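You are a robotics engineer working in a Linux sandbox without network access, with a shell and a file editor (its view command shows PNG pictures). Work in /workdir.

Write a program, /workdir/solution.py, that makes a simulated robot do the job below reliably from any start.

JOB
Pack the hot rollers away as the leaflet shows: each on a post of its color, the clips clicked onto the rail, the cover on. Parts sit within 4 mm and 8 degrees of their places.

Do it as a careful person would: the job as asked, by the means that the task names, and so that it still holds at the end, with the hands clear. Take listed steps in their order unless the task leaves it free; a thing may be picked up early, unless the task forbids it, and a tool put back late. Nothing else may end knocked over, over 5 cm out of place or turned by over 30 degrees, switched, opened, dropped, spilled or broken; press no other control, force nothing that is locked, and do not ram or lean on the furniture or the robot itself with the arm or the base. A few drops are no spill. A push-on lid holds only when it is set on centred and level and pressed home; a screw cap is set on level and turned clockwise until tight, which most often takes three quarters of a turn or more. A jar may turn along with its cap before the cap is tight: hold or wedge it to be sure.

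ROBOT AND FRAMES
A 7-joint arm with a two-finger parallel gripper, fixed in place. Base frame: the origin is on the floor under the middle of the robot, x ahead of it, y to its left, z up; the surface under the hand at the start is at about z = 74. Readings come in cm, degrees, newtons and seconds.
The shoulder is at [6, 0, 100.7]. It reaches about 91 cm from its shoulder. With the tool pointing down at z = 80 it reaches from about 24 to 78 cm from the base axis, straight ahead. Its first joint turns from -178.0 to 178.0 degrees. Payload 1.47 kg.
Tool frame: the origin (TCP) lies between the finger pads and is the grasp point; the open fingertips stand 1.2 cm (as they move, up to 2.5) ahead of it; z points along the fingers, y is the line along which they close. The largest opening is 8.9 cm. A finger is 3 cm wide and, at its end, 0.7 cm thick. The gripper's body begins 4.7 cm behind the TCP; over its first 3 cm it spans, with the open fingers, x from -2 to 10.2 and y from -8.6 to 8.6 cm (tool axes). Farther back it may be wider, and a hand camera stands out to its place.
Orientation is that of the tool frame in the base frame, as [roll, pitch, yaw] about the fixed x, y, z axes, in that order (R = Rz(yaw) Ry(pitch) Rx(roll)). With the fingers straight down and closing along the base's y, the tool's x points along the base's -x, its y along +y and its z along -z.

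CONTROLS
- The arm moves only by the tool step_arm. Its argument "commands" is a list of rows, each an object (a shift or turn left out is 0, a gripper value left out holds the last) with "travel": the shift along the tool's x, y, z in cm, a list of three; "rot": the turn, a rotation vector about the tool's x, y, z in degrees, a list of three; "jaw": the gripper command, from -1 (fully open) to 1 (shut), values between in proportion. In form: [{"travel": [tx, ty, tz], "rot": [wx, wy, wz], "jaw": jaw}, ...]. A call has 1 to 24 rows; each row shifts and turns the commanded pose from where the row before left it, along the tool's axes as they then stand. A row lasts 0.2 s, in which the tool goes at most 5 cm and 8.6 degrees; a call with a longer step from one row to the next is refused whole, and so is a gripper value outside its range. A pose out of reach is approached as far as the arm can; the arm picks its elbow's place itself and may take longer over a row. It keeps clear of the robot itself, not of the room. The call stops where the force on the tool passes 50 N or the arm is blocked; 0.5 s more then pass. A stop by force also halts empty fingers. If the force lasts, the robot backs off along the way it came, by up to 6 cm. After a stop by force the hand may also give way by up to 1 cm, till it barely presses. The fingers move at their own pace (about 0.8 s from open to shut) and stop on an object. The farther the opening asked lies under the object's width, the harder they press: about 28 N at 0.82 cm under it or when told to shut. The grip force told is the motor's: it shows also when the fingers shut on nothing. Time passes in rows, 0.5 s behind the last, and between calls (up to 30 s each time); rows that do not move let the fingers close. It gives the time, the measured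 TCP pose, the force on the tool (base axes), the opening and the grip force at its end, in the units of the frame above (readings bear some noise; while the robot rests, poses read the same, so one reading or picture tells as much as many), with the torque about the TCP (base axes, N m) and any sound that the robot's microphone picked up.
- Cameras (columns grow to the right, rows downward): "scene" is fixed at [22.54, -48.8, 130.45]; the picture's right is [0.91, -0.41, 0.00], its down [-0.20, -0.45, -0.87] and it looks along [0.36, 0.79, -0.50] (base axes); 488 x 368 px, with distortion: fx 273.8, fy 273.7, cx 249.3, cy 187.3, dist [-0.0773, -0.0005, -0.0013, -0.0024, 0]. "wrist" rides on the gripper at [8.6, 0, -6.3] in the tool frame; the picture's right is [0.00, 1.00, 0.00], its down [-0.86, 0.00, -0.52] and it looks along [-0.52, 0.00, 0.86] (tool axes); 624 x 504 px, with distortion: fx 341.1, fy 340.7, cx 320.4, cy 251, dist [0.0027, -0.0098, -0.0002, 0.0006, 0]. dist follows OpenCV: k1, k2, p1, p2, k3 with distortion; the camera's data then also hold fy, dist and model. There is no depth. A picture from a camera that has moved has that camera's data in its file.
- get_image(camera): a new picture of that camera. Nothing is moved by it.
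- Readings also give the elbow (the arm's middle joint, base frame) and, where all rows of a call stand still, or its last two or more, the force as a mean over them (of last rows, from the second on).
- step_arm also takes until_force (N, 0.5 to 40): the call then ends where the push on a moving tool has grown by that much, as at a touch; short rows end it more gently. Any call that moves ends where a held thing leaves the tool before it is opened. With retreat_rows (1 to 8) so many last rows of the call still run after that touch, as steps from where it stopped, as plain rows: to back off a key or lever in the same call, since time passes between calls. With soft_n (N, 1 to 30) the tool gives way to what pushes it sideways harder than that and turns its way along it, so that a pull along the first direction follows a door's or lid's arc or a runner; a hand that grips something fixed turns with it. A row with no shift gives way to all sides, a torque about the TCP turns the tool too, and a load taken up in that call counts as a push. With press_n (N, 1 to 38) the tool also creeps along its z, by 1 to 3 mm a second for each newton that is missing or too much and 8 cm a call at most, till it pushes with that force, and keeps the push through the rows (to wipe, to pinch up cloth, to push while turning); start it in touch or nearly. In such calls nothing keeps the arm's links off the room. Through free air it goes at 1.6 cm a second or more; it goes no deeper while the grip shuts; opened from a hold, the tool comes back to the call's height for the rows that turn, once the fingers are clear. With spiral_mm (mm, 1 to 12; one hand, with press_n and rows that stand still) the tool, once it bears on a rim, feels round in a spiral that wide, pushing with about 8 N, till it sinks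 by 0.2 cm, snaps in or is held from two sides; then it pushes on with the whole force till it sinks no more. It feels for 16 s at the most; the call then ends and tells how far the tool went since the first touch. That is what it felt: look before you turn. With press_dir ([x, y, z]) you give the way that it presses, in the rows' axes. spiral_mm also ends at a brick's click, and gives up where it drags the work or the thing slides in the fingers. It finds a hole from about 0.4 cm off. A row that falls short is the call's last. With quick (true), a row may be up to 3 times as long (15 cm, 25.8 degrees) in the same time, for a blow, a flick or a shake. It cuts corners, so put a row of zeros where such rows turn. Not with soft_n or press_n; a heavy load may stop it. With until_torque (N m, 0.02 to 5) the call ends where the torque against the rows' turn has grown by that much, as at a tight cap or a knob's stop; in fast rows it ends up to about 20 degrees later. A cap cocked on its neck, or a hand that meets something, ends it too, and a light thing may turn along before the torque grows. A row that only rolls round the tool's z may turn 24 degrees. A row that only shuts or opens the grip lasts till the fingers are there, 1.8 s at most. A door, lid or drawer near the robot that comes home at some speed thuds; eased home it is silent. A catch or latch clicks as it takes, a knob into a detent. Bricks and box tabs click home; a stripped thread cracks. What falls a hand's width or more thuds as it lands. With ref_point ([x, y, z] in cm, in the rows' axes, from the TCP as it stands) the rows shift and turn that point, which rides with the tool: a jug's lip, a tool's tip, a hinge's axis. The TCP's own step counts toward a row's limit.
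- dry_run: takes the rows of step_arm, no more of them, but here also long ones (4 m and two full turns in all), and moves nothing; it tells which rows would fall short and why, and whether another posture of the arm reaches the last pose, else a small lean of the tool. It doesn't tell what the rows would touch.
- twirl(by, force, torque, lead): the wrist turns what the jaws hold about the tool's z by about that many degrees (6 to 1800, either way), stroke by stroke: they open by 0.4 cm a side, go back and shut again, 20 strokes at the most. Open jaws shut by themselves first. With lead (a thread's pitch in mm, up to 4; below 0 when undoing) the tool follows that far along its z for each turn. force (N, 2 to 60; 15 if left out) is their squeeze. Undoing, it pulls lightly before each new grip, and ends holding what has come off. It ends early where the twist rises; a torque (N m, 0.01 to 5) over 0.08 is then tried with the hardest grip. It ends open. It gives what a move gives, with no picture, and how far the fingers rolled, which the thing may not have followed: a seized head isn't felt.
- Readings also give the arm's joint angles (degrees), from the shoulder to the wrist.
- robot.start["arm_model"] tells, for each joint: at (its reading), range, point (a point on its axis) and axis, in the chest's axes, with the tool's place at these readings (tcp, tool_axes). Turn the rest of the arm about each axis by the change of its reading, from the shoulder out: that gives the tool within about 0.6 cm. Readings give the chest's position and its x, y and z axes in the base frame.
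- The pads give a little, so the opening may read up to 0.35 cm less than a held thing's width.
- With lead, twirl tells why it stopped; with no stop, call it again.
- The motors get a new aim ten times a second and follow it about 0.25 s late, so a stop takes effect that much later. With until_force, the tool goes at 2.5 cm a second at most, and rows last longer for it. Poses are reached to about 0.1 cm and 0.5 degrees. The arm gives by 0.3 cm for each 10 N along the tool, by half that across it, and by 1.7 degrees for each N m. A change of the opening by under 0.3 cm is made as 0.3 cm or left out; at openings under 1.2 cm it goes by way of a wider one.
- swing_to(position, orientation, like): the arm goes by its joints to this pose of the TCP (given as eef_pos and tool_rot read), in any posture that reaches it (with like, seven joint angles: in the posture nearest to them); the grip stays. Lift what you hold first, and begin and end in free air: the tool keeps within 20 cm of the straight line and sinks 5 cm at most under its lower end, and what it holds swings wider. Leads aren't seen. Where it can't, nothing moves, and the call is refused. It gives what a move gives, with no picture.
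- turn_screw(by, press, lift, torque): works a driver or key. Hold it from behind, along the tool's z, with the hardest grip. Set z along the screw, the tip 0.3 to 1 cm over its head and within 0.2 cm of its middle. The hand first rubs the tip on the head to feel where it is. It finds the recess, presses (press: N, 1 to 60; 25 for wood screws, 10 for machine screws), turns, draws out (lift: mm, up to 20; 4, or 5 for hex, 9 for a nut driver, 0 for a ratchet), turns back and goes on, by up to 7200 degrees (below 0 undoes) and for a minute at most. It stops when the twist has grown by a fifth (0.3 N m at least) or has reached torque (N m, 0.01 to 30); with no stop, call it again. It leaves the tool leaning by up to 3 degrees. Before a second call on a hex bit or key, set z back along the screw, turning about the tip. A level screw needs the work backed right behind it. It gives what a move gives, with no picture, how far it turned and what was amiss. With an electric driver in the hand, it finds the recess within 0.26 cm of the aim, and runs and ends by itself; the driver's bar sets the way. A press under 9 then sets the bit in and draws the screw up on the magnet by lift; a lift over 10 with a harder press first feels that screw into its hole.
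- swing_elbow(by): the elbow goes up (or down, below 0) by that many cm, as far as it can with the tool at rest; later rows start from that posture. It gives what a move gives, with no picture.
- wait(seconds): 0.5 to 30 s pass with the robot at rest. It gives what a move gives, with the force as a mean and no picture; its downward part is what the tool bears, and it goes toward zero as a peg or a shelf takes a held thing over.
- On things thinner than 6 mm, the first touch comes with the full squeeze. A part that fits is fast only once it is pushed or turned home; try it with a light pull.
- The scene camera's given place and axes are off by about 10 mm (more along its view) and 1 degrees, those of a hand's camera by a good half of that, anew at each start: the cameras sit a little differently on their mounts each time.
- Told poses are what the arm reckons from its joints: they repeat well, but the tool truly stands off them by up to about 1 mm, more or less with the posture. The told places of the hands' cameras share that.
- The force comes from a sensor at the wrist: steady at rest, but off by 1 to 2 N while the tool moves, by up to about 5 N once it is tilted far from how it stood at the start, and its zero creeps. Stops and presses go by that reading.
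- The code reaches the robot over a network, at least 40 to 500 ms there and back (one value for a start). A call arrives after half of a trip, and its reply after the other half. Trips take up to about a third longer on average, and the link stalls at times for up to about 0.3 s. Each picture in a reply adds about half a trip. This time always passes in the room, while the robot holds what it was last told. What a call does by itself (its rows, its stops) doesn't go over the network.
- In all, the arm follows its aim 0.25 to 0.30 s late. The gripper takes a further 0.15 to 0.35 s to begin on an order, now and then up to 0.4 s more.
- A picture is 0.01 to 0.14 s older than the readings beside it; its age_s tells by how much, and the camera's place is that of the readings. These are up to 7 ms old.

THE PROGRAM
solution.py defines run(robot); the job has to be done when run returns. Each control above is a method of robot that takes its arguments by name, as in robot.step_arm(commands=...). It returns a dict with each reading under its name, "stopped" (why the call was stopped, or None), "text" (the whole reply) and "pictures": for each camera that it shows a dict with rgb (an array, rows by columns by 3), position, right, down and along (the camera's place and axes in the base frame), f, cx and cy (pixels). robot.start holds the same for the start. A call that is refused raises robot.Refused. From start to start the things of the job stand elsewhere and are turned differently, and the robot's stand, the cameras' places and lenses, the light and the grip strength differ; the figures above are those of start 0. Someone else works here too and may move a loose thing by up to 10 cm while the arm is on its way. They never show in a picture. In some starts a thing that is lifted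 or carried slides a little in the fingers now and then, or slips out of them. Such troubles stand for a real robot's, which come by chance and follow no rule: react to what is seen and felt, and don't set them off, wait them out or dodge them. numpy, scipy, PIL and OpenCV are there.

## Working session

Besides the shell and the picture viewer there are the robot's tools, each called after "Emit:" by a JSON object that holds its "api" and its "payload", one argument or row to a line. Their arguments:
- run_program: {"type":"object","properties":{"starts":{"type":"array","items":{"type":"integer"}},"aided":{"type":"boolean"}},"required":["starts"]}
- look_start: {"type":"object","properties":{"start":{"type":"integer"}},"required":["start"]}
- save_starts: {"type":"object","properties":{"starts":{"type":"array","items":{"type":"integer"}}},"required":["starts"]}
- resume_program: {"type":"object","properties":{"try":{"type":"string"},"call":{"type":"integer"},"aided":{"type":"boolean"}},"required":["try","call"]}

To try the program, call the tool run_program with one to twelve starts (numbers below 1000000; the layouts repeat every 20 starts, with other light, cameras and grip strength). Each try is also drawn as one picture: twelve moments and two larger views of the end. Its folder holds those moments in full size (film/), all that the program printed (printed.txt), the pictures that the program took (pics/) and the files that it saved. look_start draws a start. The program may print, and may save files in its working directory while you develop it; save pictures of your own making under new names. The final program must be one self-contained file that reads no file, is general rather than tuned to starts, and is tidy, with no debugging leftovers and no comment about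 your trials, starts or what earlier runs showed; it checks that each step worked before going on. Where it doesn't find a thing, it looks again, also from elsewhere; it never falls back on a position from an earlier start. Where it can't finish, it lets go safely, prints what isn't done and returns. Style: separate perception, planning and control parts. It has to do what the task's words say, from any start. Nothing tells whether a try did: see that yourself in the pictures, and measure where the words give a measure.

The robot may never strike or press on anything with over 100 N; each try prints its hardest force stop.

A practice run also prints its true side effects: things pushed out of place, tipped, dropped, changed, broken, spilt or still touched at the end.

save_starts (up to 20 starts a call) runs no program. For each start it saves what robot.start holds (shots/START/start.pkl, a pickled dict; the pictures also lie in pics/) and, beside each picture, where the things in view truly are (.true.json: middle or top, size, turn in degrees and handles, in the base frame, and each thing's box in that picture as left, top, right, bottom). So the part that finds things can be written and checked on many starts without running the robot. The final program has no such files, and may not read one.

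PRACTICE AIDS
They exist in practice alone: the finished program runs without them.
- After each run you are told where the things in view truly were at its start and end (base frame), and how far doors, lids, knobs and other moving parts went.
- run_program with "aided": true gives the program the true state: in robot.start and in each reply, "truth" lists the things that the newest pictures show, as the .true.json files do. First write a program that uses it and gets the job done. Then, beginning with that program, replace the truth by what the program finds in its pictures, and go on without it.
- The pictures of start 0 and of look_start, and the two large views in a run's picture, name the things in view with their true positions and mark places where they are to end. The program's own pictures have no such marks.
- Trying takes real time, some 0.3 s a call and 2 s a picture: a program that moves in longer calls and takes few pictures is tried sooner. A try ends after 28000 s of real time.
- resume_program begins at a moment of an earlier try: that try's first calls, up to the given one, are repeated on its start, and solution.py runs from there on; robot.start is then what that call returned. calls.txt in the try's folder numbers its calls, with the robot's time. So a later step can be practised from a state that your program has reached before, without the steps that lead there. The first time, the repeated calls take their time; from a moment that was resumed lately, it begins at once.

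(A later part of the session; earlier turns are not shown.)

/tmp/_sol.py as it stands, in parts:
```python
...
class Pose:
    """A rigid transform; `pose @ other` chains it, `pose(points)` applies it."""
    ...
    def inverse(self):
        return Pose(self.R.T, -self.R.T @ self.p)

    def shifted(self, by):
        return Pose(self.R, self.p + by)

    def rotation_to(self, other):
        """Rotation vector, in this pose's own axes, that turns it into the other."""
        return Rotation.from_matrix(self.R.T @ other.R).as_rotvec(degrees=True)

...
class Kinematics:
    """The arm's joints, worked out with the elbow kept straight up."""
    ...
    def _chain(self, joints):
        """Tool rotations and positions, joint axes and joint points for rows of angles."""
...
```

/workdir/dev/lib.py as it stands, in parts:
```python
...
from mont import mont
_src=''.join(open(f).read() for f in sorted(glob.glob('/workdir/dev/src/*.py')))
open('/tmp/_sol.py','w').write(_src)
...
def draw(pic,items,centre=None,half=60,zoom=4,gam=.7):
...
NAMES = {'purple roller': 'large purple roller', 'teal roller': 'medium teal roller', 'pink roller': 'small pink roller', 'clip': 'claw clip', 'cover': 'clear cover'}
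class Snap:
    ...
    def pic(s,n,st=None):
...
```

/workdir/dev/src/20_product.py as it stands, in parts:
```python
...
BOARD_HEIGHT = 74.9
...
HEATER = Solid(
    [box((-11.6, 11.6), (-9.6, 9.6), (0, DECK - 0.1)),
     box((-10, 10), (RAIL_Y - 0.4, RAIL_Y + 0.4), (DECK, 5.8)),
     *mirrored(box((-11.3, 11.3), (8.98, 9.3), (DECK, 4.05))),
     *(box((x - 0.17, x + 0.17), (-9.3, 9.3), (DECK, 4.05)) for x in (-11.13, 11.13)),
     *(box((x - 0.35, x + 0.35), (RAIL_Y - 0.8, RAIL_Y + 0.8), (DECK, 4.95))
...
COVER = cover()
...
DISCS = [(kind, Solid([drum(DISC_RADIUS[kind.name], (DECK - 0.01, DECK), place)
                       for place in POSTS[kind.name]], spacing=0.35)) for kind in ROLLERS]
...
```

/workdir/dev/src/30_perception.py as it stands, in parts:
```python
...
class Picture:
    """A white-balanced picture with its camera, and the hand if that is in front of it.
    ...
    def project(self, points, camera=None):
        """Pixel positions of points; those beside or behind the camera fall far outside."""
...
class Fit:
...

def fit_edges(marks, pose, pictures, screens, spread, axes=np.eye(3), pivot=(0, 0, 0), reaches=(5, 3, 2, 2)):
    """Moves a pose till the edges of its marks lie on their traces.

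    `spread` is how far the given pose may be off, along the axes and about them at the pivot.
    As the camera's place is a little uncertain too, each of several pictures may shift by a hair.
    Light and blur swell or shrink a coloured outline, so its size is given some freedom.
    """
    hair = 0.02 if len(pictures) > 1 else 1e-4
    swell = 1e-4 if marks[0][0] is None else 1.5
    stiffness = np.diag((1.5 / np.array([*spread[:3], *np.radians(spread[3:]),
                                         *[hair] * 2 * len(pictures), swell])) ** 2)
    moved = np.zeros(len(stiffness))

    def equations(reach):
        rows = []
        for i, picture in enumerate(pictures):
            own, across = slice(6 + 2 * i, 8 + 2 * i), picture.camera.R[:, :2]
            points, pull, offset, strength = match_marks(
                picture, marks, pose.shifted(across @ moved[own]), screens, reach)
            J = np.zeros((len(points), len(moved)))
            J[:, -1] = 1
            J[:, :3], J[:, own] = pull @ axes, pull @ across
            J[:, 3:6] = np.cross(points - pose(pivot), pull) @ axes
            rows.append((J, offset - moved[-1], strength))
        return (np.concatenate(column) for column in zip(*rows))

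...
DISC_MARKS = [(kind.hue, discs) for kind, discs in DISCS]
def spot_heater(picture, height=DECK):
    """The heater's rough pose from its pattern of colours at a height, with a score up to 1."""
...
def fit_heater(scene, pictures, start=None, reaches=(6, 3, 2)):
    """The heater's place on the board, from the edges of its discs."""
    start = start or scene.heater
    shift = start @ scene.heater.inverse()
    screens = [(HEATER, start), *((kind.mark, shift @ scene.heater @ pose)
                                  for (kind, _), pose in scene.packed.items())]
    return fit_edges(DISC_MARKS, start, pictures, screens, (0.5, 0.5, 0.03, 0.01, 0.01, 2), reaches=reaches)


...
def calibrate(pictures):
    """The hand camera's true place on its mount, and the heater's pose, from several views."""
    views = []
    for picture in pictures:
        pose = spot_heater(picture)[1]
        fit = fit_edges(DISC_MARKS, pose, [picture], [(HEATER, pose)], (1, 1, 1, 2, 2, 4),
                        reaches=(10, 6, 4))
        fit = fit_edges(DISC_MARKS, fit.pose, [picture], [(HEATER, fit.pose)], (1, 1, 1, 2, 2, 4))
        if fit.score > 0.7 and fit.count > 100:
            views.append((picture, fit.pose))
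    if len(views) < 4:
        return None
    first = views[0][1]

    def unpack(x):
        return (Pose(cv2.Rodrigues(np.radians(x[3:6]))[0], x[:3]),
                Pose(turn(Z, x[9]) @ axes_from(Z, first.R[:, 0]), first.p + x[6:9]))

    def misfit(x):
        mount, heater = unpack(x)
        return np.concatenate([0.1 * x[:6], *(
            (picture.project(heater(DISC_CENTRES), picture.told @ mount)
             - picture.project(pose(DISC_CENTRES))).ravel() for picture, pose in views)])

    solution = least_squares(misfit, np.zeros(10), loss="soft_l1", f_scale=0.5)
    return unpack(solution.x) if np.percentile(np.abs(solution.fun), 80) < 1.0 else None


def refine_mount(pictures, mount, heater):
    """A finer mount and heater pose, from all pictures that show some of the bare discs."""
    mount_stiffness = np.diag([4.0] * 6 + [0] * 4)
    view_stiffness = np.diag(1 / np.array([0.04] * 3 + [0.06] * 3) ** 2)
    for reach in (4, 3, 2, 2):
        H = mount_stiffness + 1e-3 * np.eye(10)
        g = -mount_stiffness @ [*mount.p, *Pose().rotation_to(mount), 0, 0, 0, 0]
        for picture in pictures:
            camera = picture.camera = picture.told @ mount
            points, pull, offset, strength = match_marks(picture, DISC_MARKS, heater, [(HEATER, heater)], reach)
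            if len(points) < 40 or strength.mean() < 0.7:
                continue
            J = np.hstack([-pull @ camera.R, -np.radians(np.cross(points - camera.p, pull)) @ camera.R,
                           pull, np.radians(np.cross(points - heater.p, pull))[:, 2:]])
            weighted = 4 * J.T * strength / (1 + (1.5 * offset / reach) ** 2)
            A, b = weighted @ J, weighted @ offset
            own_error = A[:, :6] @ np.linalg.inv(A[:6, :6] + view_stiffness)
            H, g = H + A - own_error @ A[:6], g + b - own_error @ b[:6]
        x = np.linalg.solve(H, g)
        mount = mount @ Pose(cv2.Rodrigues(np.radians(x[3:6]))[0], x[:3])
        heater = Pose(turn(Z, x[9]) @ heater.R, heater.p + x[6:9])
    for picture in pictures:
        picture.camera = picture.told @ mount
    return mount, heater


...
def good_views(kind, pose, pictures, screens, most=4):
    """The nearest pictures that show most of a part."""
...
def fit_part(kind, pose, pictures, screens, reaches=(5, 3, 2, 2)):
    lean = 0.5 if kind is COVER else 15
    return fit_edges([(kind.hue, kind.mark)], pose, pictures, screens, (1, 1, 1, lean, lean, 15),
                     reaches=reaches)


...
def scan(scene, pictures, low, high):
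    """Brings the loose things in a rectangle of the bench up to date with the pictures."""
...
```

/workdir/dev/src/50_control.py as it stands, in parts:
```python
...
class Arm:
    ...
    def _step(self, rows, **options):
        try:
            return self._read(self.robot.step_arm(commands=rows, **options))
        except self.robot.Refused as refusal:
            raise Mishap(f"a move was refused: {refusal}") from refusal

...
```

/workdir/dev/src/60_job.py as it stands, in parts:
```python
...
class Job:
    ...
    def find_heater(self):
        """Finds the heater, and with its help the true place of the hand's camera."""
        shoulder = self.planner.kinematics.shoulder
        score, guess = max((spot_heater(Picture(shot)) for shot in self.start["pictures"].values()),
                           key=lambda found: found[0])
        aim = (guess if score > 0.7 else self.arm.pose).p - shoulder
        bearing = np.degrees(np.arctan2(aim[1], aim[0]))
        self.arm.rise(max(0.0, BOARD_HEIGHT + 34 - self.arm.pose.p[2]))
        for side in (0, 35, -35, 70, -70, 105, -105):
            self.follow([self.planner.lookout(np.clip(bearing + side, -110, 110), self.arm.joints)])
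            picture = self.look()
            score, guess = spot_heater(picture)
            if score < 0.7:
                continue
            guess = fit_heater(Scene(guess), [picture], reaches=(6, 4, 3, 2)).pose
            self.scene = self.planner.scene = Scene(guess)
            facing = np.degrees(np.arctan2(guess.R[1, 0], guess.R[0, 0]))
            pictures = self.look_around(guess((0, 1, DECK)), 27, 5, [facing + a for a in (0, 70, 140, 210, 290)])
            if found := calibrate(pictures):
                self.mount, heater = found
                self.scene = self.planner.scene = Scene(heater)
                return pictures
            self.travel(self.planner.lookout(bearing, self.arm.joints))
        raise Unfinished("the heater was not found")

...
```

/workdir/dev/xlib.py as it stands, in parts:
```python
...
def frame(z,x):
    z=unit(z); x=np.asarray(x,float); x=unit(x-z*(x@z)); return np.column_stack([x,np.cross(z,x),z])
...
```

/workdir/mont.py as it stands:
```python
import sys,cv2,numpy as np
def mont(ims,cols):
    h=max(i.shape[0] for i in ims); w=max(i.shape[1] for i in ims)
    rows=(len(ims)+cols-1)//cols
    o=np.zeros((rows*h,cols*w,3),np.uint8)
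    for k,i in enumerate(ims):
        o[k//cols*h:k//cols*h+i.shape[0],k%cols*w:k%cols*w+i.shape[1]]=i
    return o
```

View /workdir/runs/011_start6/film.png

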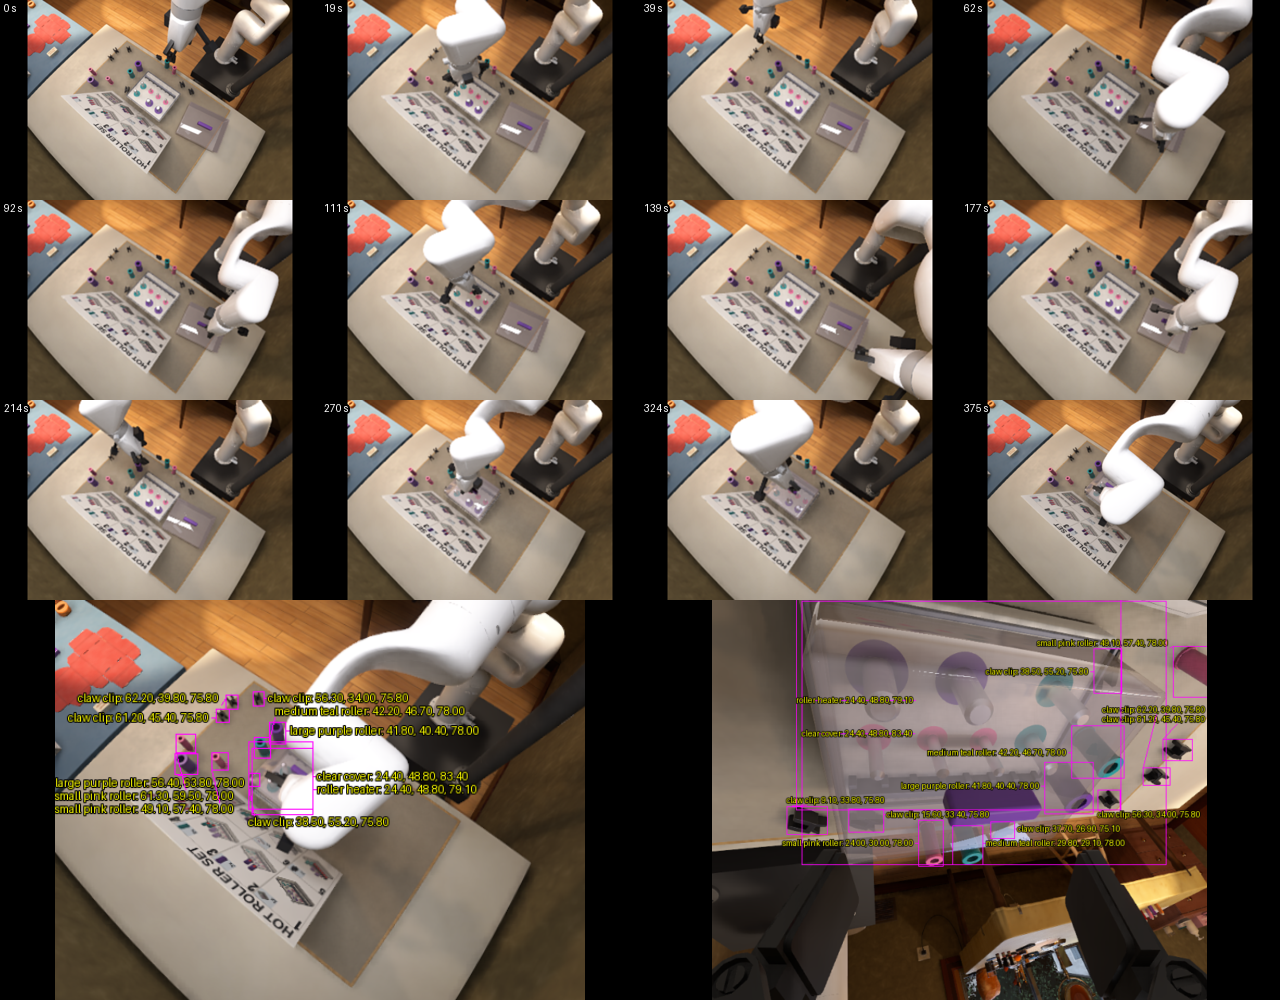

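```bash
cd /workdir; free -m | head -2; nproc; python - <<'E'
import pickle,glob,numpy as np
np.set_printoptions(suppress=True,precision=1)
for f in sorted(glob.glob('runs/011_*/d/start.pkl'))+glob.glob('runs/010_*/d/start.pkl'):
    s=pickle.load(open(f,'rb')); p=s['pictures']['scene']; print(f[5:16],np.array(p['position']),np.round(p['along'],2), s['chest position'])
E
cat > /tmp/t4.py <<'E'
exec(open('/workdir/dev/lib.py').read())
import resource
s=Snap(sys.argv[1],'r002'); print(resource.getrusage(0).ru_maxrss//1024)
s.scene.loose=[]; t=time.time(); scan(s.scene,s.pics,s.d['low'],s.d['high']); print(len(s.scene.loose),time.time()-t,resource.getrusage(0).ru_maxrss//1024,'MB')
E
python /tmp/t4.py 011_start5
```

```text
               total        used        free      shared  buff/cache   available
Mem:            3984         350        3630          13         224        3634
2
011_start0/ [ 22.5 -48.8 130.4] [ 0.4  0.8 -0.5] [0.0, 0.02, 100.71]
011_start1/ [ 40.4 -48.9 146.2] [ 0.3  0.7 -0.6] [0.01, -0.01, 100.71]
011_start12 [ 39.8  64.2 129.9] [-0.1 -0.5 -0.8] [-0.01, -0.0, 100.7]
011_start13 [  6.   64.4 130.2] [ 0.6 -0.4 -0.7] [-0.01, 0.01, 100.69]
011_start14 [ 22.   49.4 129.8] [ 0.  -0.4 -0.9] [-0.02, 0.0, 100.71]
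011_start19 [ 22.5  49.2 130. ] [ 0.3 -0.5 -0.8] [-0.01, -0.01, 100.7]
011_start3/ [ 39.8  49.6 145.8] [-0.1 -0.3 -0.9] [-0.01, 0.01, 100.7]
011_start4/ [ 39.3  64.8 129.9] [-0.4 -0.1 -0.9] [0.01, 0.0, 100.7]
011_start5/ [  5.2  64.1 130. ] [ 0.2 -0.6 -0.8] [-0.0, 0.02, 100.7]
011_start6/ [  5.3  64.7 145.8] [ 0.2 -0.2 -1. ] [-0.01, -0.0, 100.7]
011_start7/ [ 22.3  64.4 145.8] [ 0.2 -0.4 -0.9] [0.0, 0.0, 100.71]
011_start8/ [ 39.8  64.1 130. ] [-0.1 -0.6 -0.8] [-0.0, -0.01, 100.69]
010_start2/ [ 22.5 -49.5 145.9] [ 0.3  0.3 -0.9] [-0.0, 0.0, 100.69]
010_start17 [  5.8 -64.5 146. ] [ 0.5  0.3 -0.8] [-0.01, -0.0, 100.69]
228
15 13.266503810882568 545 MB
```

```bash
cd /workdir; python - <<'E'
import pickle,glob,numpy as np,cv2
ims=[]
for n in (4,5,6,19,13,14):
    s=pickle.load(open('runs/011_start%d/d/start.pkl'%n,'rb')); p=s['pictures']['scene']
    im=np.ascontiguousarray((255*(np.array(p['rgb'])/255)**.7).astype(np.uint8)[...,::-1]); im=cv2.resize(im,(488,368)); cv2.putText(im,str(n),(5,20),0,.7,(0,255,0),2); ims.append(im)
cv2.imwrite('v/sc.png',np.vstack([np.hstack(ims[:3]),np.hstack(ims[3:])]))
E
```

```text
(no output)
```

View /workdir/v/sc.png

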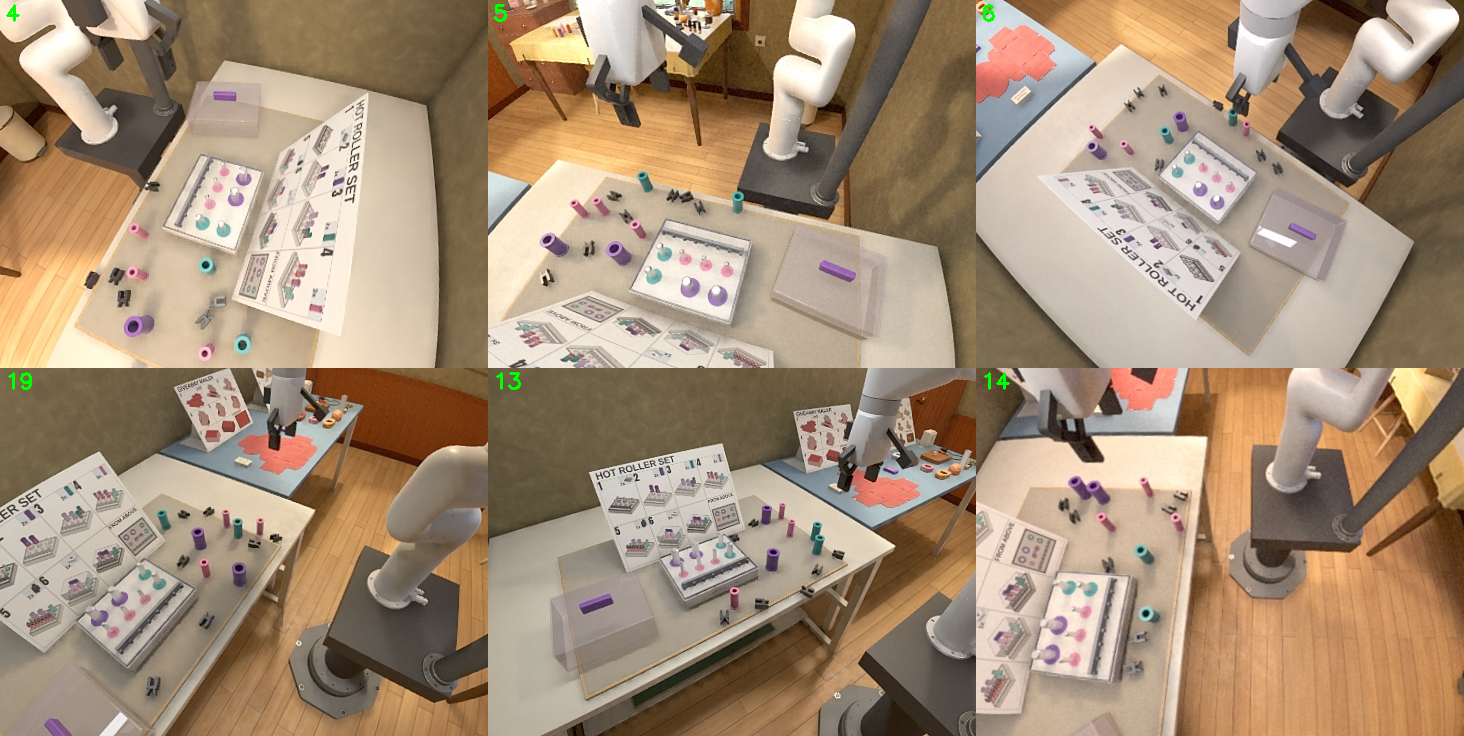

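```bash
cd /workdir; cat > /tmp/t5.py <<'E'
exec(open('/workdir/dev/lib.py').read())
import re
for n,px,px2 in ((5,(337,197),(415,10)),(6,(376,165),(480,65)),(14,(369,159),(480,25)),(19,(440,312),(486,290)),(4,(168,110),(140,40))):
    s=pickle.load(open('runs/011_start%d/d/start.pkl'%n,'rb')); sh=s['pictures']['scene']; p=Picture(sh); k=p.size[0]/488
    r=least_squares(lambda x:p.project(np.array([x[0],x[1],75.]))-np.array(px)*k,[0,15]).x
    r2=least_squares(lambda x:p.project(np.array([r[0]+x[0],r[1],x[1]]))-np.array(px2)*k,[0,100]).x
    print(n,p.size,r,r2,p.camera.p)
def segd(a,b,c,d):
    t=np.linspace(0,1,25)[:,None]; return np.linalg.norm((a+t*(b-a))[:,None]-(c+t*(d-c))[None],axis=2).min()
def dists(K,q,cam):
    R,p,ax,pts=K._chain(np.array([q],float)); pts=pts[0]; tool=Pose(R[0],p[0])
    foot=np.array([-7,18*np.sign(cam[1]),74]); top=np.array([*foot[:2],cam[2]+3])
    segs=[(pts[1],pts[3]),(pts[3],pts[5]),(pts[5],tool.p),(tool((0,0,-10)),tool((10,0,-6)))]
    return np.array([[segd(*s,*o) for o in ((foot,top),(top,cam+3*Z))] for s in segs]).ravel().round()
for n in (4,5,6,19):
    s=pickle.load(open('runs/011_start%d/d/start.pkl'%n,'rb')); K=Kinematics(s); cam=np.array(s['pictures']['scene']['position'])
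    for l in open('runs/011_start%d/log.txt'%n):
        if 'REFUSED' in l:
            a=[np.array(eval(x)) for x in re.findall(r'array\((\[.*?\])\)',l)]
            path=np.min([dists(K,q,cam) for q in np.linspace(a[3],a[1],8)],0)
            print(n,'to',dists(K,a[1],cam),'from',dists(K,a[3],cam),'path',path)
E
python /tmp/t5.py
```

```text
5 [488 368] [-9.24 18.73] [  1.  122.1] [  5.25  64.09 130.02]
6 [488 368] [-8.79 18.41] [  2.3  116.78] [  5.26  64.67 145.75]
14 [488 368] [-10.09  16.52] [  0.92 114.27] [ 22.03  49.43 129.81]
19 [488 368] [-9.35 18.97] [ 0.48 89.82] [ 22.51  49.19 130.04]
4 [488 368] [-7.63 19.82] [ 0.18 99.  ] [ 39.33  64.78 129.87]
4 to [15. 15.  5.  6. 21. 20. 26. 33.] from [12. 12.  6.  6. 26. 22. 34. 36.] path [12. 12.  5.  6. 21. 20. 26. 33.]
4 to [15. 15.  5.  2. 21. 18. 26. 27.] from [12. 12.  6.  6. 26. 22. 34. 36.] path [12. 12.  5.  2. 21. 18. 26. 27.]
4 to [15. 15.  5.  6. 21. 20. 26. 33.] from [22. 25.  4.  1. 11.  8. 16. 20.] path [15. 15.  4.  1. 11.  8. 16. 20.]
4 to [18. 18.  3.  6. 17. 19. 24. 33.] from [17. 17.  5.  6. 19. 18. 25. 32.] path [17. 17.  3.  6. 17. 18. 24. 32.]
4 to [18. 18.  3.  1. 17. 16. 24. 26.] from [17. 17.  5.  6. 19. 18. 25. 32.] path [17. 17.  3.  1. 17. 16. 24. 26.]
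4 to [22. 28.  2.  1.  7.  7. 14. 20.] from [17. 17.  5.  6. 19. 18. 25. 32.] path [17. 17.  2.  1.  7.  7. 14. 20.]
5 to [12. 13.  4.  6. 24. 14. 32. 28.] from [20. 20. 20. 20. 40. 27. 43. 34.] path [12. 13.  4.  6. 24.  8. 32. 23.]
5 to [12. 13.  4.  6. 24. 14. 32. 28.] from [11. 12.  5.  2. 25. 12. 32. 21.] path [11. 12.  4.  2. 24. 12. 32. 21.]
5 to [12. 13.  4.  6. 24. 14. 32. 28.] from [11. 12.  5.  2. 25. 12. 32. 21.] path [11. 12.  4.  2. 24. 12. 32. 21.]
6 to [ 6. 27.  6. 26. 34. 29. 39. 44.] from [11. 27. 11. 25. 37. 25. 40. 41.] path [ 6. 27.  6. 25. 34. 25. 39. 41.]
6 to [ 6. 27.  6. 26. 34. 29. 39. 44.] from [ 6. 30.  7. 20. 34. 20. 40. 35.] path [ 6. 27.  6. 20. 34. 20. 39. 35.]
6 to [ 6. 27.  6. 26. 34. 29. 39. 44.] from [ 6. 30.  7. 20. 34. 20. 40. 35.] path [ 6. 27.  6. 20. 34. 20. 39. 35.]
6 to [ 4. 27.  4. 26. 34. 31. 39. 45.] from [ 6. 30.  7. 20. 34. 20. 40. 35.] path [ 4. 27.  4. 20. 34. 20. 39. 35.]
6 to [ 4. 30.  4. 24. 34. 25. 39. 37.] from [ 6. 30.  7. 20. 34. 20. 40. 35.] path [ 4. 30.  4. 20. 34. 20. 39. 35.]
6 to [ 6. 25.  4. 20. 30. 22. 35. 35.] from [ 6. 30.  7. 20. 34. 20. 40. 35.] path [ 5. 25.  4. 20. 30. 20. 35. 35.]
19 to [22. 25. 28. 25. 57. 26. 67. 37.] from [20. 22. 26. 16. 54. 18. 61. 33.] path [20. 22. 26. 16. 54. 18. 61. 33.]
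19 to [22. 26. 29. 25. 58. 26. 69. 36.] from [20. 22. 26. 16. 54. 18. 61. 33.] path [20. 22. 26. 16. 54. 18. 61. 33.]
19 to [22. 23. 24. 23. 49. 23. 59. 29.] from [20. 21. 20. 14. 37. 13. 42. 13.] path [20. 21. 20. 14. 37. 13. 42. 13.]
```

```bash
cd /workdir; for s in 0 1 3 8 12 4 7; do echo == $s; grep -v "locate\|  new \|heater p\|REFUSED" runs/011_start$s/log.txt | grep "^\[" | awk '/inspect/{f=1} f' | grep -v "step_arm  .*w [2-8]\.\|insert ->\|pick \[" | sed 's/stopped in row//; s/array//; s/cover//g; s/step_arm//' | cut -c1-135 | head -16; done
```

```text
== 0
[45 91s] inspect True  [47.31 66.83 80.03] tilt1 err[ 0.11 -0.17  0.23] T0
[45 91s] r004 transfer 0.2s ('aim', 0, 'w', 1.5, 'lean', 20, 'tilt', 20, 'open', 3.5, ([60., 59.,  0., 39., -8., 63., 21.]))
[49 100s]      6 [46.9  66.55 85.61] F [-0.4  0.3 -0.4] w 3.52   
[50 102s]       [46.86 66.58 85.61] F [ 0.   0.1 -0.3] w 1.6   
[55 111s] r006 held p22 0.91 n64 moved [-0.12  0.09  0.34] [ 0.63 -0.72 -0.85]  [54.08 35.97 91.09] tilt1 err[-0.02  0.07 -0.11] T1 0.0
[57 113s] r007 held p23 0.94 n66 moved [0. 0. 0.] [0. 0. 0.]  [54.12 36.03 91.46] tilt0 err[-0.08  0.13 -0.14] T1 0.0s
[57 113s] insert seat 0 shift [-0.3  -0.14  0.  ] target [54.25 36.48 89.43] tilt 21
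[59 119s]      6 [54.18 36.77 90.  ] F [-0.9 -0.5 -2.5] w 1.6   
[60 121s]      6 [54.2  36.78 89.69] F [-1.4 -0.5 -2.6] w 1.6  8:  
[61 131s]       [53.92 36.42 89.14] F [-0.1  0.6 -1.9] w 1.6  3: it sank and bears again, or is held from two sides; the commanded pose
[71 148s] r008 seated True 0 0.96 n256 [ 0.19 -0.21 -0.05]  [54.15 35.95 83.5 ] tilt0 err[0.35 0.05 0.1 ] T0
[71 148s] end: pictures 26 real 194s cpu 23s
== 1
[44 89s] inspect True  [57.37 63.77 79.91] tilt0 err[-0.03 -0.03  0.11] T0
[44 89s] r004 transfer 0.2s ('aim', 0, 'w', 1.5, 'lean', 30, 'tilt', 30, 'open', 3.5, ([ 48.,  61.,   0.,  41.,  16.,  52., -33.]))
[48 98s]      6 [57.19 63.07 85.55] F [ 0.8 -0.5 -0.1] w 3.48   
[49 99s]       [57.21 63.04 85.55] F [-0.4 -0.7  0.5] w 1.6   
[53 105s] r006 held p22 0.65 n82 moved [0. 0. 0.] [0. 0. 0.]  [59.08 31.02 91.47] tilt0 err[-0.02 -0.08  0.17] T0 0.0s
[53 105s] insert seat 0 shift [-0.18 -0.28  0.  ] target [59.08 30.3  89.05] tilt 30
[55 111s]      6 [58.78 30.52 89.67] F [ 0.3 -0.6 -1.3] w 1.6   
[56 112s]      6 [58.78 30.43 89.67] F [ 0.2 -0.6 -1.2] w 1.6  5:  
[57 130s]       [58.72 30.2  89.04] F [-2.6  0.9  6.2] w 1.6   clock: 129.8
[68 151s] r007 seated True 0 0.97 n258 [ 0.02 -0.21 -0.06]  [59.01 30.94 83.44] tilt0 err[0.21 0.04 0.04] T0
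[68 151s] end: pictures 25 real 217s cpu 23s
== 3
[46 90s] inspect True  [41.84 70.62 79.89] tilt0 err[-0.16  0.02  0.09] T0
[46 90s] r004 transfer 0.2s ('aim', 0, 'w', 1.5, 'lean', 30, 'tilt', 30, 'open', 3.5, ([ 60.,  50.,   0.,  59.,  19.,  46., -39.]))
[50 105s]      6 [41.83 69.81 85.49] F [-0.9 -0.2  0.5] w 3.44   
[51 106s]       [41.81 69.82 85.49] F [-1.   0.3  0.5] w 1.6   
[55 112s] r006 held p22 0.80 n58 moved [-0.1  -0.02  0.18] [-1.41 -2.06  2.07]  [53.96 45.93 91.19] tilt2 err[-0.14 -0.07 -0.01] T0 0.0
[55 112s] insert seat 0 shift [-0.28  0.18  0.  ] target [54.07 45.24 89.21] tilt 30
[57 119s]      6 [54.25 45.55 89.94] F [-1.  -0.1 -2. ] w 1.6   
[58 122s]      6 [54.29 45.49 89.56] F [-1.2  0.  -0.2] w 1.6  9:  
[59 139s]       [54.37 45.06 89.22] F [-4.5  1.9  6. ] w 1.6   clock: 139.1
[70 160s] r007 seated False 0 0.88 n258 [0.03 0.55 0.12]  [53.87 46.   83.45] tilt0 err[-0.73  0.1  -0.25] T2
[77 174s] r008 seated False 0 0.80 n256 [0.03 0.53 0.14]  [53.89 46.   83.45] tilt0 err[-0.71  0.1  -0.25] T2
[77 174s] r009 scan 4.7s loose [2, 2, 3, 6, 1] gone ['clip [44.67 31.51 75.87] tilt89 err[-0.03  0.11  0.07] T90']
[84 192s] r010 scan 5.3s loose [2, 2, 3, 6, 1] gone []
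[84 192s] inspect True  [54.55 45.95 83.69] tilt1 err[-0.05  0.05 -0.01] T2
[84 192s] r011 transfer 0.1s ('aim', 0, 'w', 1.5, 'lean', 0, 'tilt', 1, 'open', 3.5, ([ 44.,  42.,   0.,  57.,  -1.,  80., 134.]))
[88 205s]      6 [54.45 45.93 88.82] F [-0.3  0.3  0.3] w 3.48   
== 8
[43 80s] inspect True  [51.39 68.08 79.87] tilt0 err[-0.01 -0.02  0.07] T0
[43 80s] r004 transfer 0.2s ('aim', 1, 'w', 6.8, 'lean', 30, 'tilt', 30, 'open', 8.8, ([ 60.,  67.,   0.,  30., -18.,  59.,  39.]))
[46 87s]      6 [51.08 67.89 85.01] F [ 0.1 -0.4 -0.1] w 8.88   
[50 92s] r006 held p22 0.94 n84 moved [0. 0. 0.] [0. 0. 0.]  [47.38 67.39 87.34] tilt0 err[-0.02 -0.01  0.14] T1 0.0s
[50 92s] set down  [47.39 67.43 79.86] tilt0 err[-0.01  0.03 -7.34] T1 target [47.09 67.25 85.  ] tilt 30
[51 96s]      4 [47.15 67.28 85.59] F [ 0.3  0.  -2.8] w 6.99   
[52 99s]      4 [47.15 67.24 85.08] F [ 0.3 -0.3 -1.1] w 6.99  10  
[61 111s] r007 scan 2.2s loose [2, 2, 3, 8, 1] gone []
[61 111s] inspect True  [47.45 67.44 79.92] tilt0 err[-0.05  0.04  0.12] T0
[61 111s] r008 transfer 0.2s ('aim', 1, 'w', 1.5, 'lean', 55, 'tilt', 55, 'open', 3.5, ([ 45.,  68.,   0.,  35.,  57.,  71., -92.]))
[66 122s]      6 [48.07 66.4  85.2 ] F [0.3 0.2 0.1] w 3.48   
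[67 124s]       [48.07 66.4  85.23] F [0.4 0.5 0.2] w 1.59   
[70 127s] r010 held p27 0.98 n38 moved [-0.17  0.08  0.12] [0.05 2.18 0.39]  [47.38 67.54 87.13] tilt2 err[-0.02  0.14 -0.07] T0 0.0s
[70 127s] set down  [47.39 67.43 79.86] tilt0 err[-0.01  0.03 -7.34] T0 target [47.87 66.43 85.41] tilt 55
[71 131s]      4 [47.86 66.42 85.95] F [ 0.6  0.  -2.5] w 1.59   
[72 134s]      4 [47.85 66.38 85.52] F [ 0.7  0.2 -1.8] w 1.59  9:  
== 12
[46 87s] inspect True  [49.91 73.99 79.84] tilt0 err[-0.09 -0.01  0.04] T0
[46 87s] r004 transfer 0.2s ('aim', 1, 'w', 6.8, 'lean', 40, 'tilt', 40, 'open', 8.8, ([60., 65.,  0., 41., -3., 34.,  5.]))
[49 96s]      6 [49.66 73.54 85.14] F [-0.5  0.8 -0.8] w 8.89   
[55 104s] r006 held p22 1.00 n83 moved [-0.03  0.01  0.02] [ 0.17 -3.72  0.05]  [42.08 70.41 87.6 ] tilt4 err[-0.42  0.01  0.4 ] T1 0.0
[55 104s] set down  [42.31 70.43 79.82] tilt0 err[-0.19  0.03 -7.38] T1 target [41.71 70.34 85.02] tilt 40
[56 110s]      4 [41.74 70.26 85.62] F [ 0.2  1.2 -0.9] w 7.0  21  
[65 122s] r007 scan 5.1s loose [2, 2, 3, 7, 1] gone []
[65 122s] inspect True  [42.7  70.35 79.88] tilt0 err[-0.1  -0.05  0.08] T0
[65 122s] r008 transfer 0.3s ('aim', 0, 'w', 1.5, 'lean', 30, 'tilt', 30, 'open', 3.5, ([ 57.,  56.,   0.,  48.,  24.,  55., -53.]))
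[69 136s]      6 [42.87 69.5  85.36] F [-0.7  0.4 -0.5] w 3.52   
[70 137s]       [42.84 69.52 85.43] F [-0.9  0.4  0. ] w 1.61   
[74 144s] r010 held p27 0.86 n83 moved [0. 0. 0.] [0. 0. 0.]  [53.92 46.06 91.49] tilt0 err[0.02 0.06 0.09] T0 0.0s
[74 144s] insert seat 0 shift [0. 0. 0.] target [53.98 45.21 88.92] tilt 30
[76 149s]      6 [54.02 45.2  89.54] F [-0.7  0.7 -2.9] w 1.61   
[77 152s]      6 [54.05 45.16 89.02] F [-0.8  0.1 -1.6] w 1.61  11  
[87 170s] r011 seated True 0 0.98 n258 [ 0.01  0.01 -0.05]  [53.98 46.06 83.42] tilt0 err[-0.12  0.06  0.02] T0
== 4
[53 99s] inspect True  [-11.68  40.09  79.84] tilt1 err[ 0.02 -0.01  0.04] T0
[53 99s] r004 transfer 0.1s ('aim', 0, 'w', 1.5, 'lean', 0, 'tilt', 1, 'open', 3.5, ([113.,  -3.,   0., 128.,   1.,  55.,   9.]))
[57 113s]      6 [-11.59  40.04  84.96] F [0.2 0.3 0.3] w 3.52   
[58 114s]       [-11.63  40.11  84.97] F [0.2 0.1 1.5] w 1.6   
[62 121s] r006 held p22 0.80 n86 moved [0. 0. 0.] [0. 0. 0.]  [18.98 49.04 91.4 ] tilt0 err[ 0.18 -0.06  0.1 ] T0 0.0s
[62 121s] insert seat 0 shift [0.33 0.03 0.  ] target [18.93 49.06 88.47] tilt 0
[64 128s]      6 [19.32 49.14 89.07] F [ 0.   0.  -0.6] w 1.6   
[65 129s]      6 [19.34 49.15 89.08] F [ 0.3  0.3 -1.2] w 1.6  5:  
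[66 137s]       [18.91 49.08 88.56] F [ 0.4  0.  -1.7] w 1.6  3: it sank and bears again, or is held from two sides; the commanded pose
[76 157s] r007 seated True 0 0.97 n256 [-0.08  0.06 -0.05]  [19.04 49.04 83.34] tilt0 err[ 0.14 -0.06 -0.06] T0
[76 157s] end: pictures 25 real 196s cpu 26s
== 7
[47 88s] inspect True  [ 7.73 56.6  79.6 ] tilt0 err[ 0.13  0.   -0.2 ] T0
[47 88s] r004 transfer 0.1s ('aim', 0, 'w', 1.5, 'lean', 0, 'tilt', 0, 'open', 3.5, ([88., 20.,  0., 98.,  0., 62., 26.]))
[51 98s]      6 [ 7.73 56.6  84.75] F [ 0.4 -0.2  0. ] w 3.56   
[52 99s]       [ 7.73 56.6  84.75] F [ 0.2 -0.4 -0.1] w 1.61   
[56 104s] r006 held p22 0.76 n86 moved [0. 0. 0.] [0. 0. 0.]  [33.99 42.47 91.18] tilt0 err[ 0.09 -0.03 -0.12] T0 0.0s
[56 104s] insert seat 0 shift [0. 0. 0.] target [34.06 42.51 88.32] tilt 0
[58 110s]      6 [34.03 42.51 88.8 ] F [ 0.3 -0.1 -2.5] w 1.61   
[59 112s]      6 [34.08 42.5  88.36] F [ 0.1  0.  -2.3] w 1.61  9:  
[68 124s] r007 seated True 0 0.99 n256 [-0.05  0.08 -0.07]  [34.07 42.5  83.16] tilt0 err[ 0.07 -0.1  -0.24] T0
[68 124s] end: pictures 25 real 166s cpu 24s
```

```bash
cd /workdir; grep -h "calibrate\|refine" runs/011_*/log.txt | sed 's/array//g; s/np.float64//' | cut -c1-130; cat > /tmp/t6.py <<'E'
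exec(open('/workdir/dev/lib.py').read())
ims=[]
for run in ('011_start13','011_start14'):
    s=Snap(run,'r001')
    for picture in s.pics:
        sc,pose = spot_heater(picture)
        fit = fit_edges(DISC_MARKS, pose, [picture], [(HEATER, pose)], (1, 1, 1, 2, 2, 4), reaches=(10, 6, 4))
        fit = fit_edges(DISC_MARKS, fit.pose, [picture], [(HEATER, fit.pose)], (1, 1, 1, 2, 2, 4))
        print(run,'%.2f'%sc,pose.p,'%.2f n%d'%(fit.score,fit.count),fit.pose.p)
        ims.append(cv2.resize(draw(picture,[(d,fit.pose,False) for k,d in DISCS],zoom=1),(312,252)))
    ims+= [ims[0]*0]*(5-len(s.pics))
    print([ '%.2f'%spot_heater(s.pic(n))[0] for n in range(1,13)])
cv2.imwrite('v/cal.png',np.vstack([np.hstack(ims[:5]),np.hstack(ims[5:])]))
E
python /tmp/t6.py
```

```text
[16 27s] r001 calibrate (([-0.  , -0.32, -0.13]), ([ 0.16, -0.21, -0.61]), ([54.16, 35.94, 74.94]), (-89.6)) 1.1s
[38 64s] refine [ 0.12 -0.29 -0.17] [ 0.13 -0.49 -0.34] [54.14 35.94 75.  ] -89.99
[16 25s] r001 calibrate (([-0.2 , -0.3 ,  0.76]), ([0.08, 0.59, 0.84]), ([59.09, 31.01, 74.92]), (-89.52)) 1.1s
[38 62s] refine [-0.13 -0.32  0.76] [0.03 0.4  1.02] [59.09 31.02 74.94] -89.77
[15 24s] r001 calibrate (([-0.4 , -0.06, -0.73]), ([ 0.8 , -0.71, -0.37]), ([53.98, 46.05, 74.87]), (-89.84)) 0.8s
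[40 63s] refine [-0.36 -0.04 -0.74] [ 0.76 -0.8  -0.38] [53.97 46.06 74.92] -89.87
[15 24s] r001 calibrate None 0.9s
[15 27s] r001 calibrate None 0.8s
[16 25s] r001 calibrate (([-0.21, -0.51,  0.18]), ([-0.32, -0.06, -0.09]), ([59.08, 40.97, 74.84]), (-90.02)) 0.8s
[39 60s] refine [-0.22 -0.41  0.11] [-0.29  0.02 -0.22] [59.05 40.96 74.97] -89.88
[15 26s] r001 calibrate (([-0.18,  0.39,  0.75]), ([-0.22,  0.18,  0.65]), ([53.97, 46.12, 74.92]), (-89.74)) 0.9s
[40 65s] refine [-0.15  0.38  0.76] [-0.27  0.09  0.76] [53.97 46.11 74.95] -89.86
[15 24s] r001 calibrate (([-0.21, -0.34,  0.36]), ([ 0.74,  0.26, -0.06]), ([19.02, 49.04, 74.87]), (0.33)) 1.0s
[39 67s] refine [-0.14 -0.39  0.37] [0.7  0.08 0.16] [19.   49.06 74.84] 0.04
[15 22s] r001 calibrate (([0.01, 0.27, 1.22]), ([-0.26,  0.04, -0.27]), ([18.95, 49.03, 74.85]), (0.41)) 0.8s
[44 66s] refine [0.04 0.32 1.18] [-0.3  -0.08 -0.03] [18.96 49.03 74.95] 0.13
[15 22s] r001 calibrate (([ 0.23,  0.33, -0.1 ]), ([-0.05, -0.14, -0.33]), ([24.06, 49.05, 74.84]), (0.34)) 0.8s
[39 62s] refine [ 0.24  0.44 -0.16] [ 0.05 -0.19 -0.12] [24.06 49.04 74.95] 0.1
[19 29s] r001 calibrate (([-0.05,  0.02,  0.48]), ([-0.19,  0.39, -0.47]), ([34.05, 42.49, 74.64]), (-44.69)) 0.9s
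[41 62s] refine [-0.08 -0.02  0.49] [-0.31  0.38 -0.25] [34.04 42.49 74.66] -44.9
[15 22s] r001 calibrate (([ 0.77, -0.75,  1.11]), ([-0.13,  0.26, -0.05]), ([59.11, 41.07, 74.82]), (-89.68)) 0.9s
[37 55s] refine [ 0.83 -0.64  0.99] [-0.08  0.13  0.08] [59.07 41.06 74.96] -89.84
011_start13 1.00 [59.8 41.4 74.9] 0.99 n199 [59.8  41.62 74.96]
011_start13 1.00 [58.6 42.2 74.9] 0.93 n200 [58.72 41.76 74.27]
011_start13 0.98 [57.4 41.  74.9] 0.33 n186 [57.31 40.91 75.  ]
011_start13 1.00 [58.6 39.8 74.9] 1.00 n201 [59.28 40.32 74.18]
011_start13 1.00 [60.6 40.6 74.9] 0.00 n0 [59.84 41.02 74.38]
['1.00', '1.00', '1.00', '0.98', '1.00', '1.00', '0.33', '0.57', '0.28', '0.57', '0.28', '0.37']
011_start14 0.99 [54.6 45.  74.9] 0.54 n206 [54.3  45.34 74.27]
011_start14 1.00 [54.6 46.6 74.9] 0.77 n202 [54.81 46.24 74.27]
011_start14 0.97 [53.4 47.  74.9] 0.96 n4 [54.85 46.52 73.8 ]
011_start14 1.00 [53.  45.8 74.9] 0.80 n204 [53.68 46.55 74.06]
011_start14 1.00 [54.2 45.4 74.9] 0.63 n190 [53.61 46.1  74.13]
['1.00', '0.99', '1.00', '0.97', '1.00', '1.00', '0.45', '0.43', '0.28', '0.43', '0.28', '0.43']
```

View /workdir/v/cal.png

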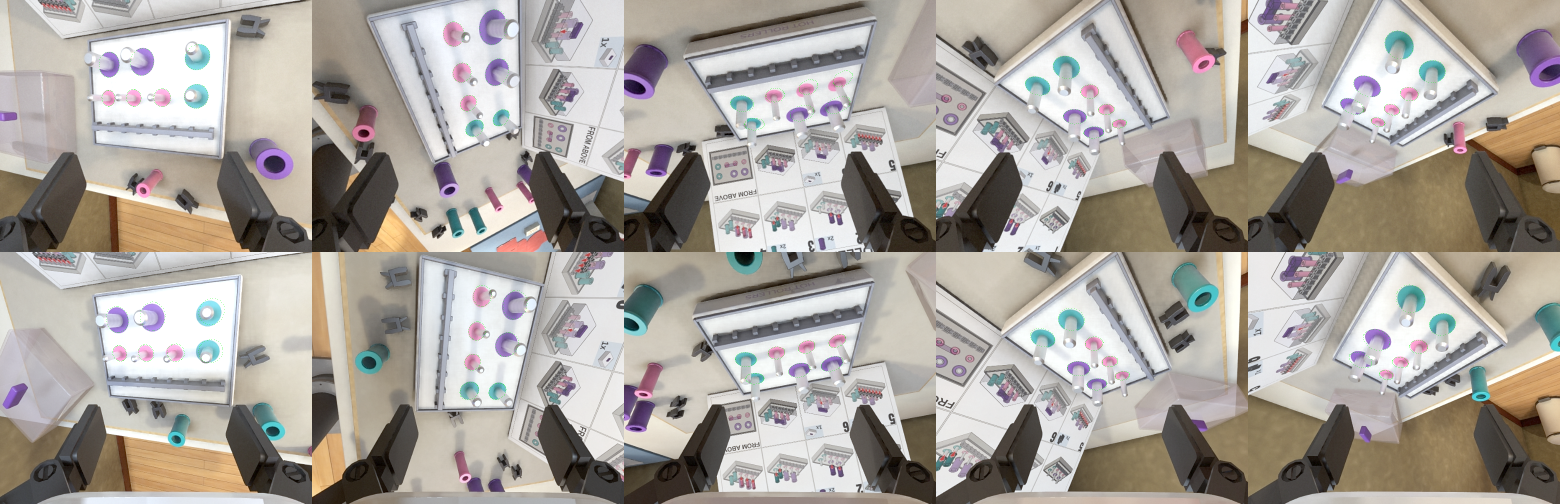

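```bash
cd /workdir; python - <<'E'
def sub(f,a,b,n=1):
    p='dev/src/'+f; s=open(p).read(); assert s.count(a)>=1,(f,a); open(p,'w').write(s.replace(a,b) if n==0 else s.replace(a,b,n))
P='30_perception.py'
sub(P,'''def fit_edges(marks, pose, pictures, screens, spread, axes=np.eye(3), pivot=(0, 0, 0), reaches=(5, 3, 2, 2)):''',
'''def fit_edges(marks, pose, pictures, screens, spread, axes=np.eye(3), pivot=(0, 0, 0), reaches=(5, 3, 2, 2),
              riders=()):''')
sub(P,'''    `spread` is how far the given pose may be off, along the axes and about them at the pivot.
''','''    `spread` is how far the given pose may be off, along the axes and about them at the pivot.
    `riders` are screens that move with the pose, and are given in its frame.
''')
sub(P,'''                picture, marks, pose.shifted(across @ moved[own]), screens, reach)
''','''                picture, marks, pose.shifted(across @ moved[own]),
                [*screens, *((solid, pose @ offset) for solid, offset in riders)], reach)
''')
sub(P,'''    start = start or scene.heater
    shift = start @ scene.heater.inverse()
    screens = [(HEATER, start), *((kind.mark, shift @ scene.heater @ pose)
                                  for (kind, _), pose in scene.packed.items())]
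    return fit_edges(DISC_MARKS, start, pictures, screens, (0.5, 0.5, 0.03, 0.01, 0.01, 2), reaches=reaches)
''','''    riders = [(HEATER, Pose()), *((kind.mark, pose) for (kind, _), pose in scene.packed.items())]
    return fit_edges(DISC_MARKS, start or scene.heater, pictures, [], (0.5, 0.5, 0.03, 0.01, 0.01, 2),
                     reaches=reaches, riders=riders)
''')
sub(P,'''        pose = spot_heater(picture)[1]
        fit = fit_edges(DISC_MARKS, pose, [picture], [(HEATER, pose)], (1, 1, 1, 2, 2, 4),
                        reaches=(10, 6, 4))
        fit = fit_edges(DISC_MARKS, fit.pose, [picture], [(HEATER, fit.pose)], (1, 1, 1, 2, 2, 4))
''','''        fit = Fit(spot_heater(picture)[1], 0, 0)
        for reaches in ((14, 10, 8), (8, 6, 4), (4, 3, 2)):
            fit = fit_edges(DISC_MARKS, fit.pose, [picture], [], (1, 1, 1, 2, 2, 4), reaches=reaches,
                            riders=[(HEATER, Pose())])
''')
sub(P,'''    mount_stiffness = np.diag([4.0] * 6 + [0] * 4)
''','''    stiffness = np.diag([4.0] * 6 + [0, 0, HEIGHT_STIFFNESS, 0])
''')
sub(P,'''        H = mount_stiffness + 1e-3 * np.eye(10)
        g = -mount_stiffness @ [*mount.p, *Pose().rotation_to(mount), 0, 0, 0, 0]
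''','''        H = stiffness + 1e-3 * np.eye(10)
        g = -stiffness @ [*mount.p, *Pose().rotation_to(mount), 0, 0, heater.p[2] - BOARD_HEIGHT, 0]
''')
sub('60_job.py','(0, 35, -35, 70, -70, 105, -105)','(0, 25, -25, 50, -50, 5, 75, -75, 100, -100)')
E
cat > dev/t_cal.py <<'E'
exec(open('/workdir/dev/lib.py').read())
for run in sys.argv[1:]:
    s=Snap(run,'r001')
    for p in s.pics: p.camera=p.told
    r=calibrate(s.pics); print(run,r and (r[0].p,r[1].p))
    try: s2=Snap(run,'r002'); s3=Snap(run,'r003')
    except IndexError: continue
    for HEIGHT_STIFFNESS in (0,400,2500):
        mount,heater=refine_mount(s.pics+s2.pics,*r)
        sc=s3.scene; sc.heater=sc.bench=heater; E=[]
        for t in sc.loose:
            scr=sc.screens(without=t); f=fit_part(t.kind,t.pose,good_views(t.kind,t.pose,s2.pics,scr),scr)
            p=f.pose((0,0,-3.65)) if t.kind is COVER else f.pose.p
            c=[p-u['centre'] for u in s2.truth if u['name']==NAMES[t.kind.name]]
            e=min(c,key=np.linalg.norm)
            if np.linalg.norm(e)<1: E.append(e)
        E=np.array(E); print('    ',HEIGHT_STIFFNESS,mount.p,heater.p,'mean',E.mean(0),'rms',np.sqrt((E**2).mean(0)))
E
python dev/t_cal.py 011_start13 011_start14 011_start7 011_start0 011_start4 011_start8 011_start19 011_start1
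```

```text
011_start13 (array([ 0.65,  0.67, -0.17]), array([59.01, 40.99, 74.93]))
011_start14 (array([-0.19,  0.5 , -1.32]), array([54.09, 45.94, 74.89]))
011_start7 (array([-0.05,  0.02,  0.48]), array([34.05, 42.49, 74.64]))
     0 [-0.08 -0.02  0.49] [34.04 42.49 74.66] mean [ 0.05 -0.01 -0.3 ] rms [0.06 0.03 0.3 ]
     400 [-0.08  0.04  0.39] [34.04 42.49 74.78] mean [ 0.04 -0.01 -0.19] rms [0.06 0.03 0.2 ]
     2500 [-0.08  0.1   0.32] [34.04 42.49 74.87] mean [ 0.03 -0.01 -0.11] rms [0.06 0.03 0.12]
011_start0 (array([-0.  , -0.32, -0.13]), array([54.16, 35.94, 74.94]))
     0 [ 0.12 -0.29 -0.17] [54.14 35.94 75.  ] mean [ 0.05 -0.07  0.02] rms [0.06 0.08 0.08]
     400 [ 0.11 -0.33 -0.12] [54.15 35.95 74.94] mean [ 0.05 -0.07 -0.05] rms [0.06 0.08 0.09]
     2500 [ 0.11 -0.35 -0.1 ] [54.15 35.95 74.91] mean [ 0.05 -0.07 -0.08] rms [0.06 0.08 0.11]
011_start4 (array([-0.19, -0.34,  0.36]), array([19.02, 49.04, 74.87]))
     0 [-0.14 -0.39  0.37] [19.   49.06 74.84] mean [ 0.01 -0.05 -0.1 ] rms [0.04 0.06 0.11]
     400 [-0.14 -0.37  0.34] [19.01 49.06 74.88] mean [ 0.01 -0.05 -0.06] rms [0.04 0.06 0.07]
     2500 [-0.14 -0.36  0.33] [19.01 49.06 74.9 ] mean [ 0.   -0.05 -0.04] rms [0.04 0.06 0.06]
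011_start8 (array([ 0.77, -0.75,  1.11]), array([59.11, 41.07, 74.81]))
     0 [ 0.83 -0.64  0.99] [59.07 41.06 74.96] mean [0.04 0.05 0.02] rms [0.05 0.06 0.05]
     400 [ 0.83 -0.66  1.02] [59.07 41.07 74.92] mean [ 0.04  0.06 -0.02] rms [0.05 0.06 0.05]
     2500 [ 0.83 -0.67  1.04] [59.08 41.07 74.91] mean [ 0.04  0.06 -0.04] rms [0.05 0.06 0.06]
011_start19 (array([-0.21, -0.51,  0.18]), array([59.08, 40.97, 74.84]))
     0 [-0.22 -0.41  0.11] [59.05 40.96 74.97] mean [ 0.   -0.06  0.02] rms [0.02 0.07 0.04]
     400 [-0.22 -0.43  0.15] [59.05 40.97 74.92] mean [ 0.   -0.05 -0.02] rms [0.02 0.06 0.04]
     2500 [-0.22 -0.45  0.16] [59.05 40.97 74.91] mean [ 0.   -0.05 -0.04] rms [0.02 0.06 0.06]
011_start1 (array([-0.21, -0.51,  0.18]), array([59.08, 40.97, 74.84]))
     0 [-0.22 -0.41  0.11] [59.05 40.96 74.97] mean [ 0.   -0.06  0.02] rms [0.02 0.07 0.04]
     400 [-0.22 -0.43  0.15] [59.05 40.97 74.92] mean [ 0.   -0.05 -0.02] rms [0.02 0.06 0.04]
     2500 [-0.22 -0.45  0.16] [59.05 40.97 74.91] mean [ 0.   -0.05 -0.04] rms [0.02 0.06 0.06]
```

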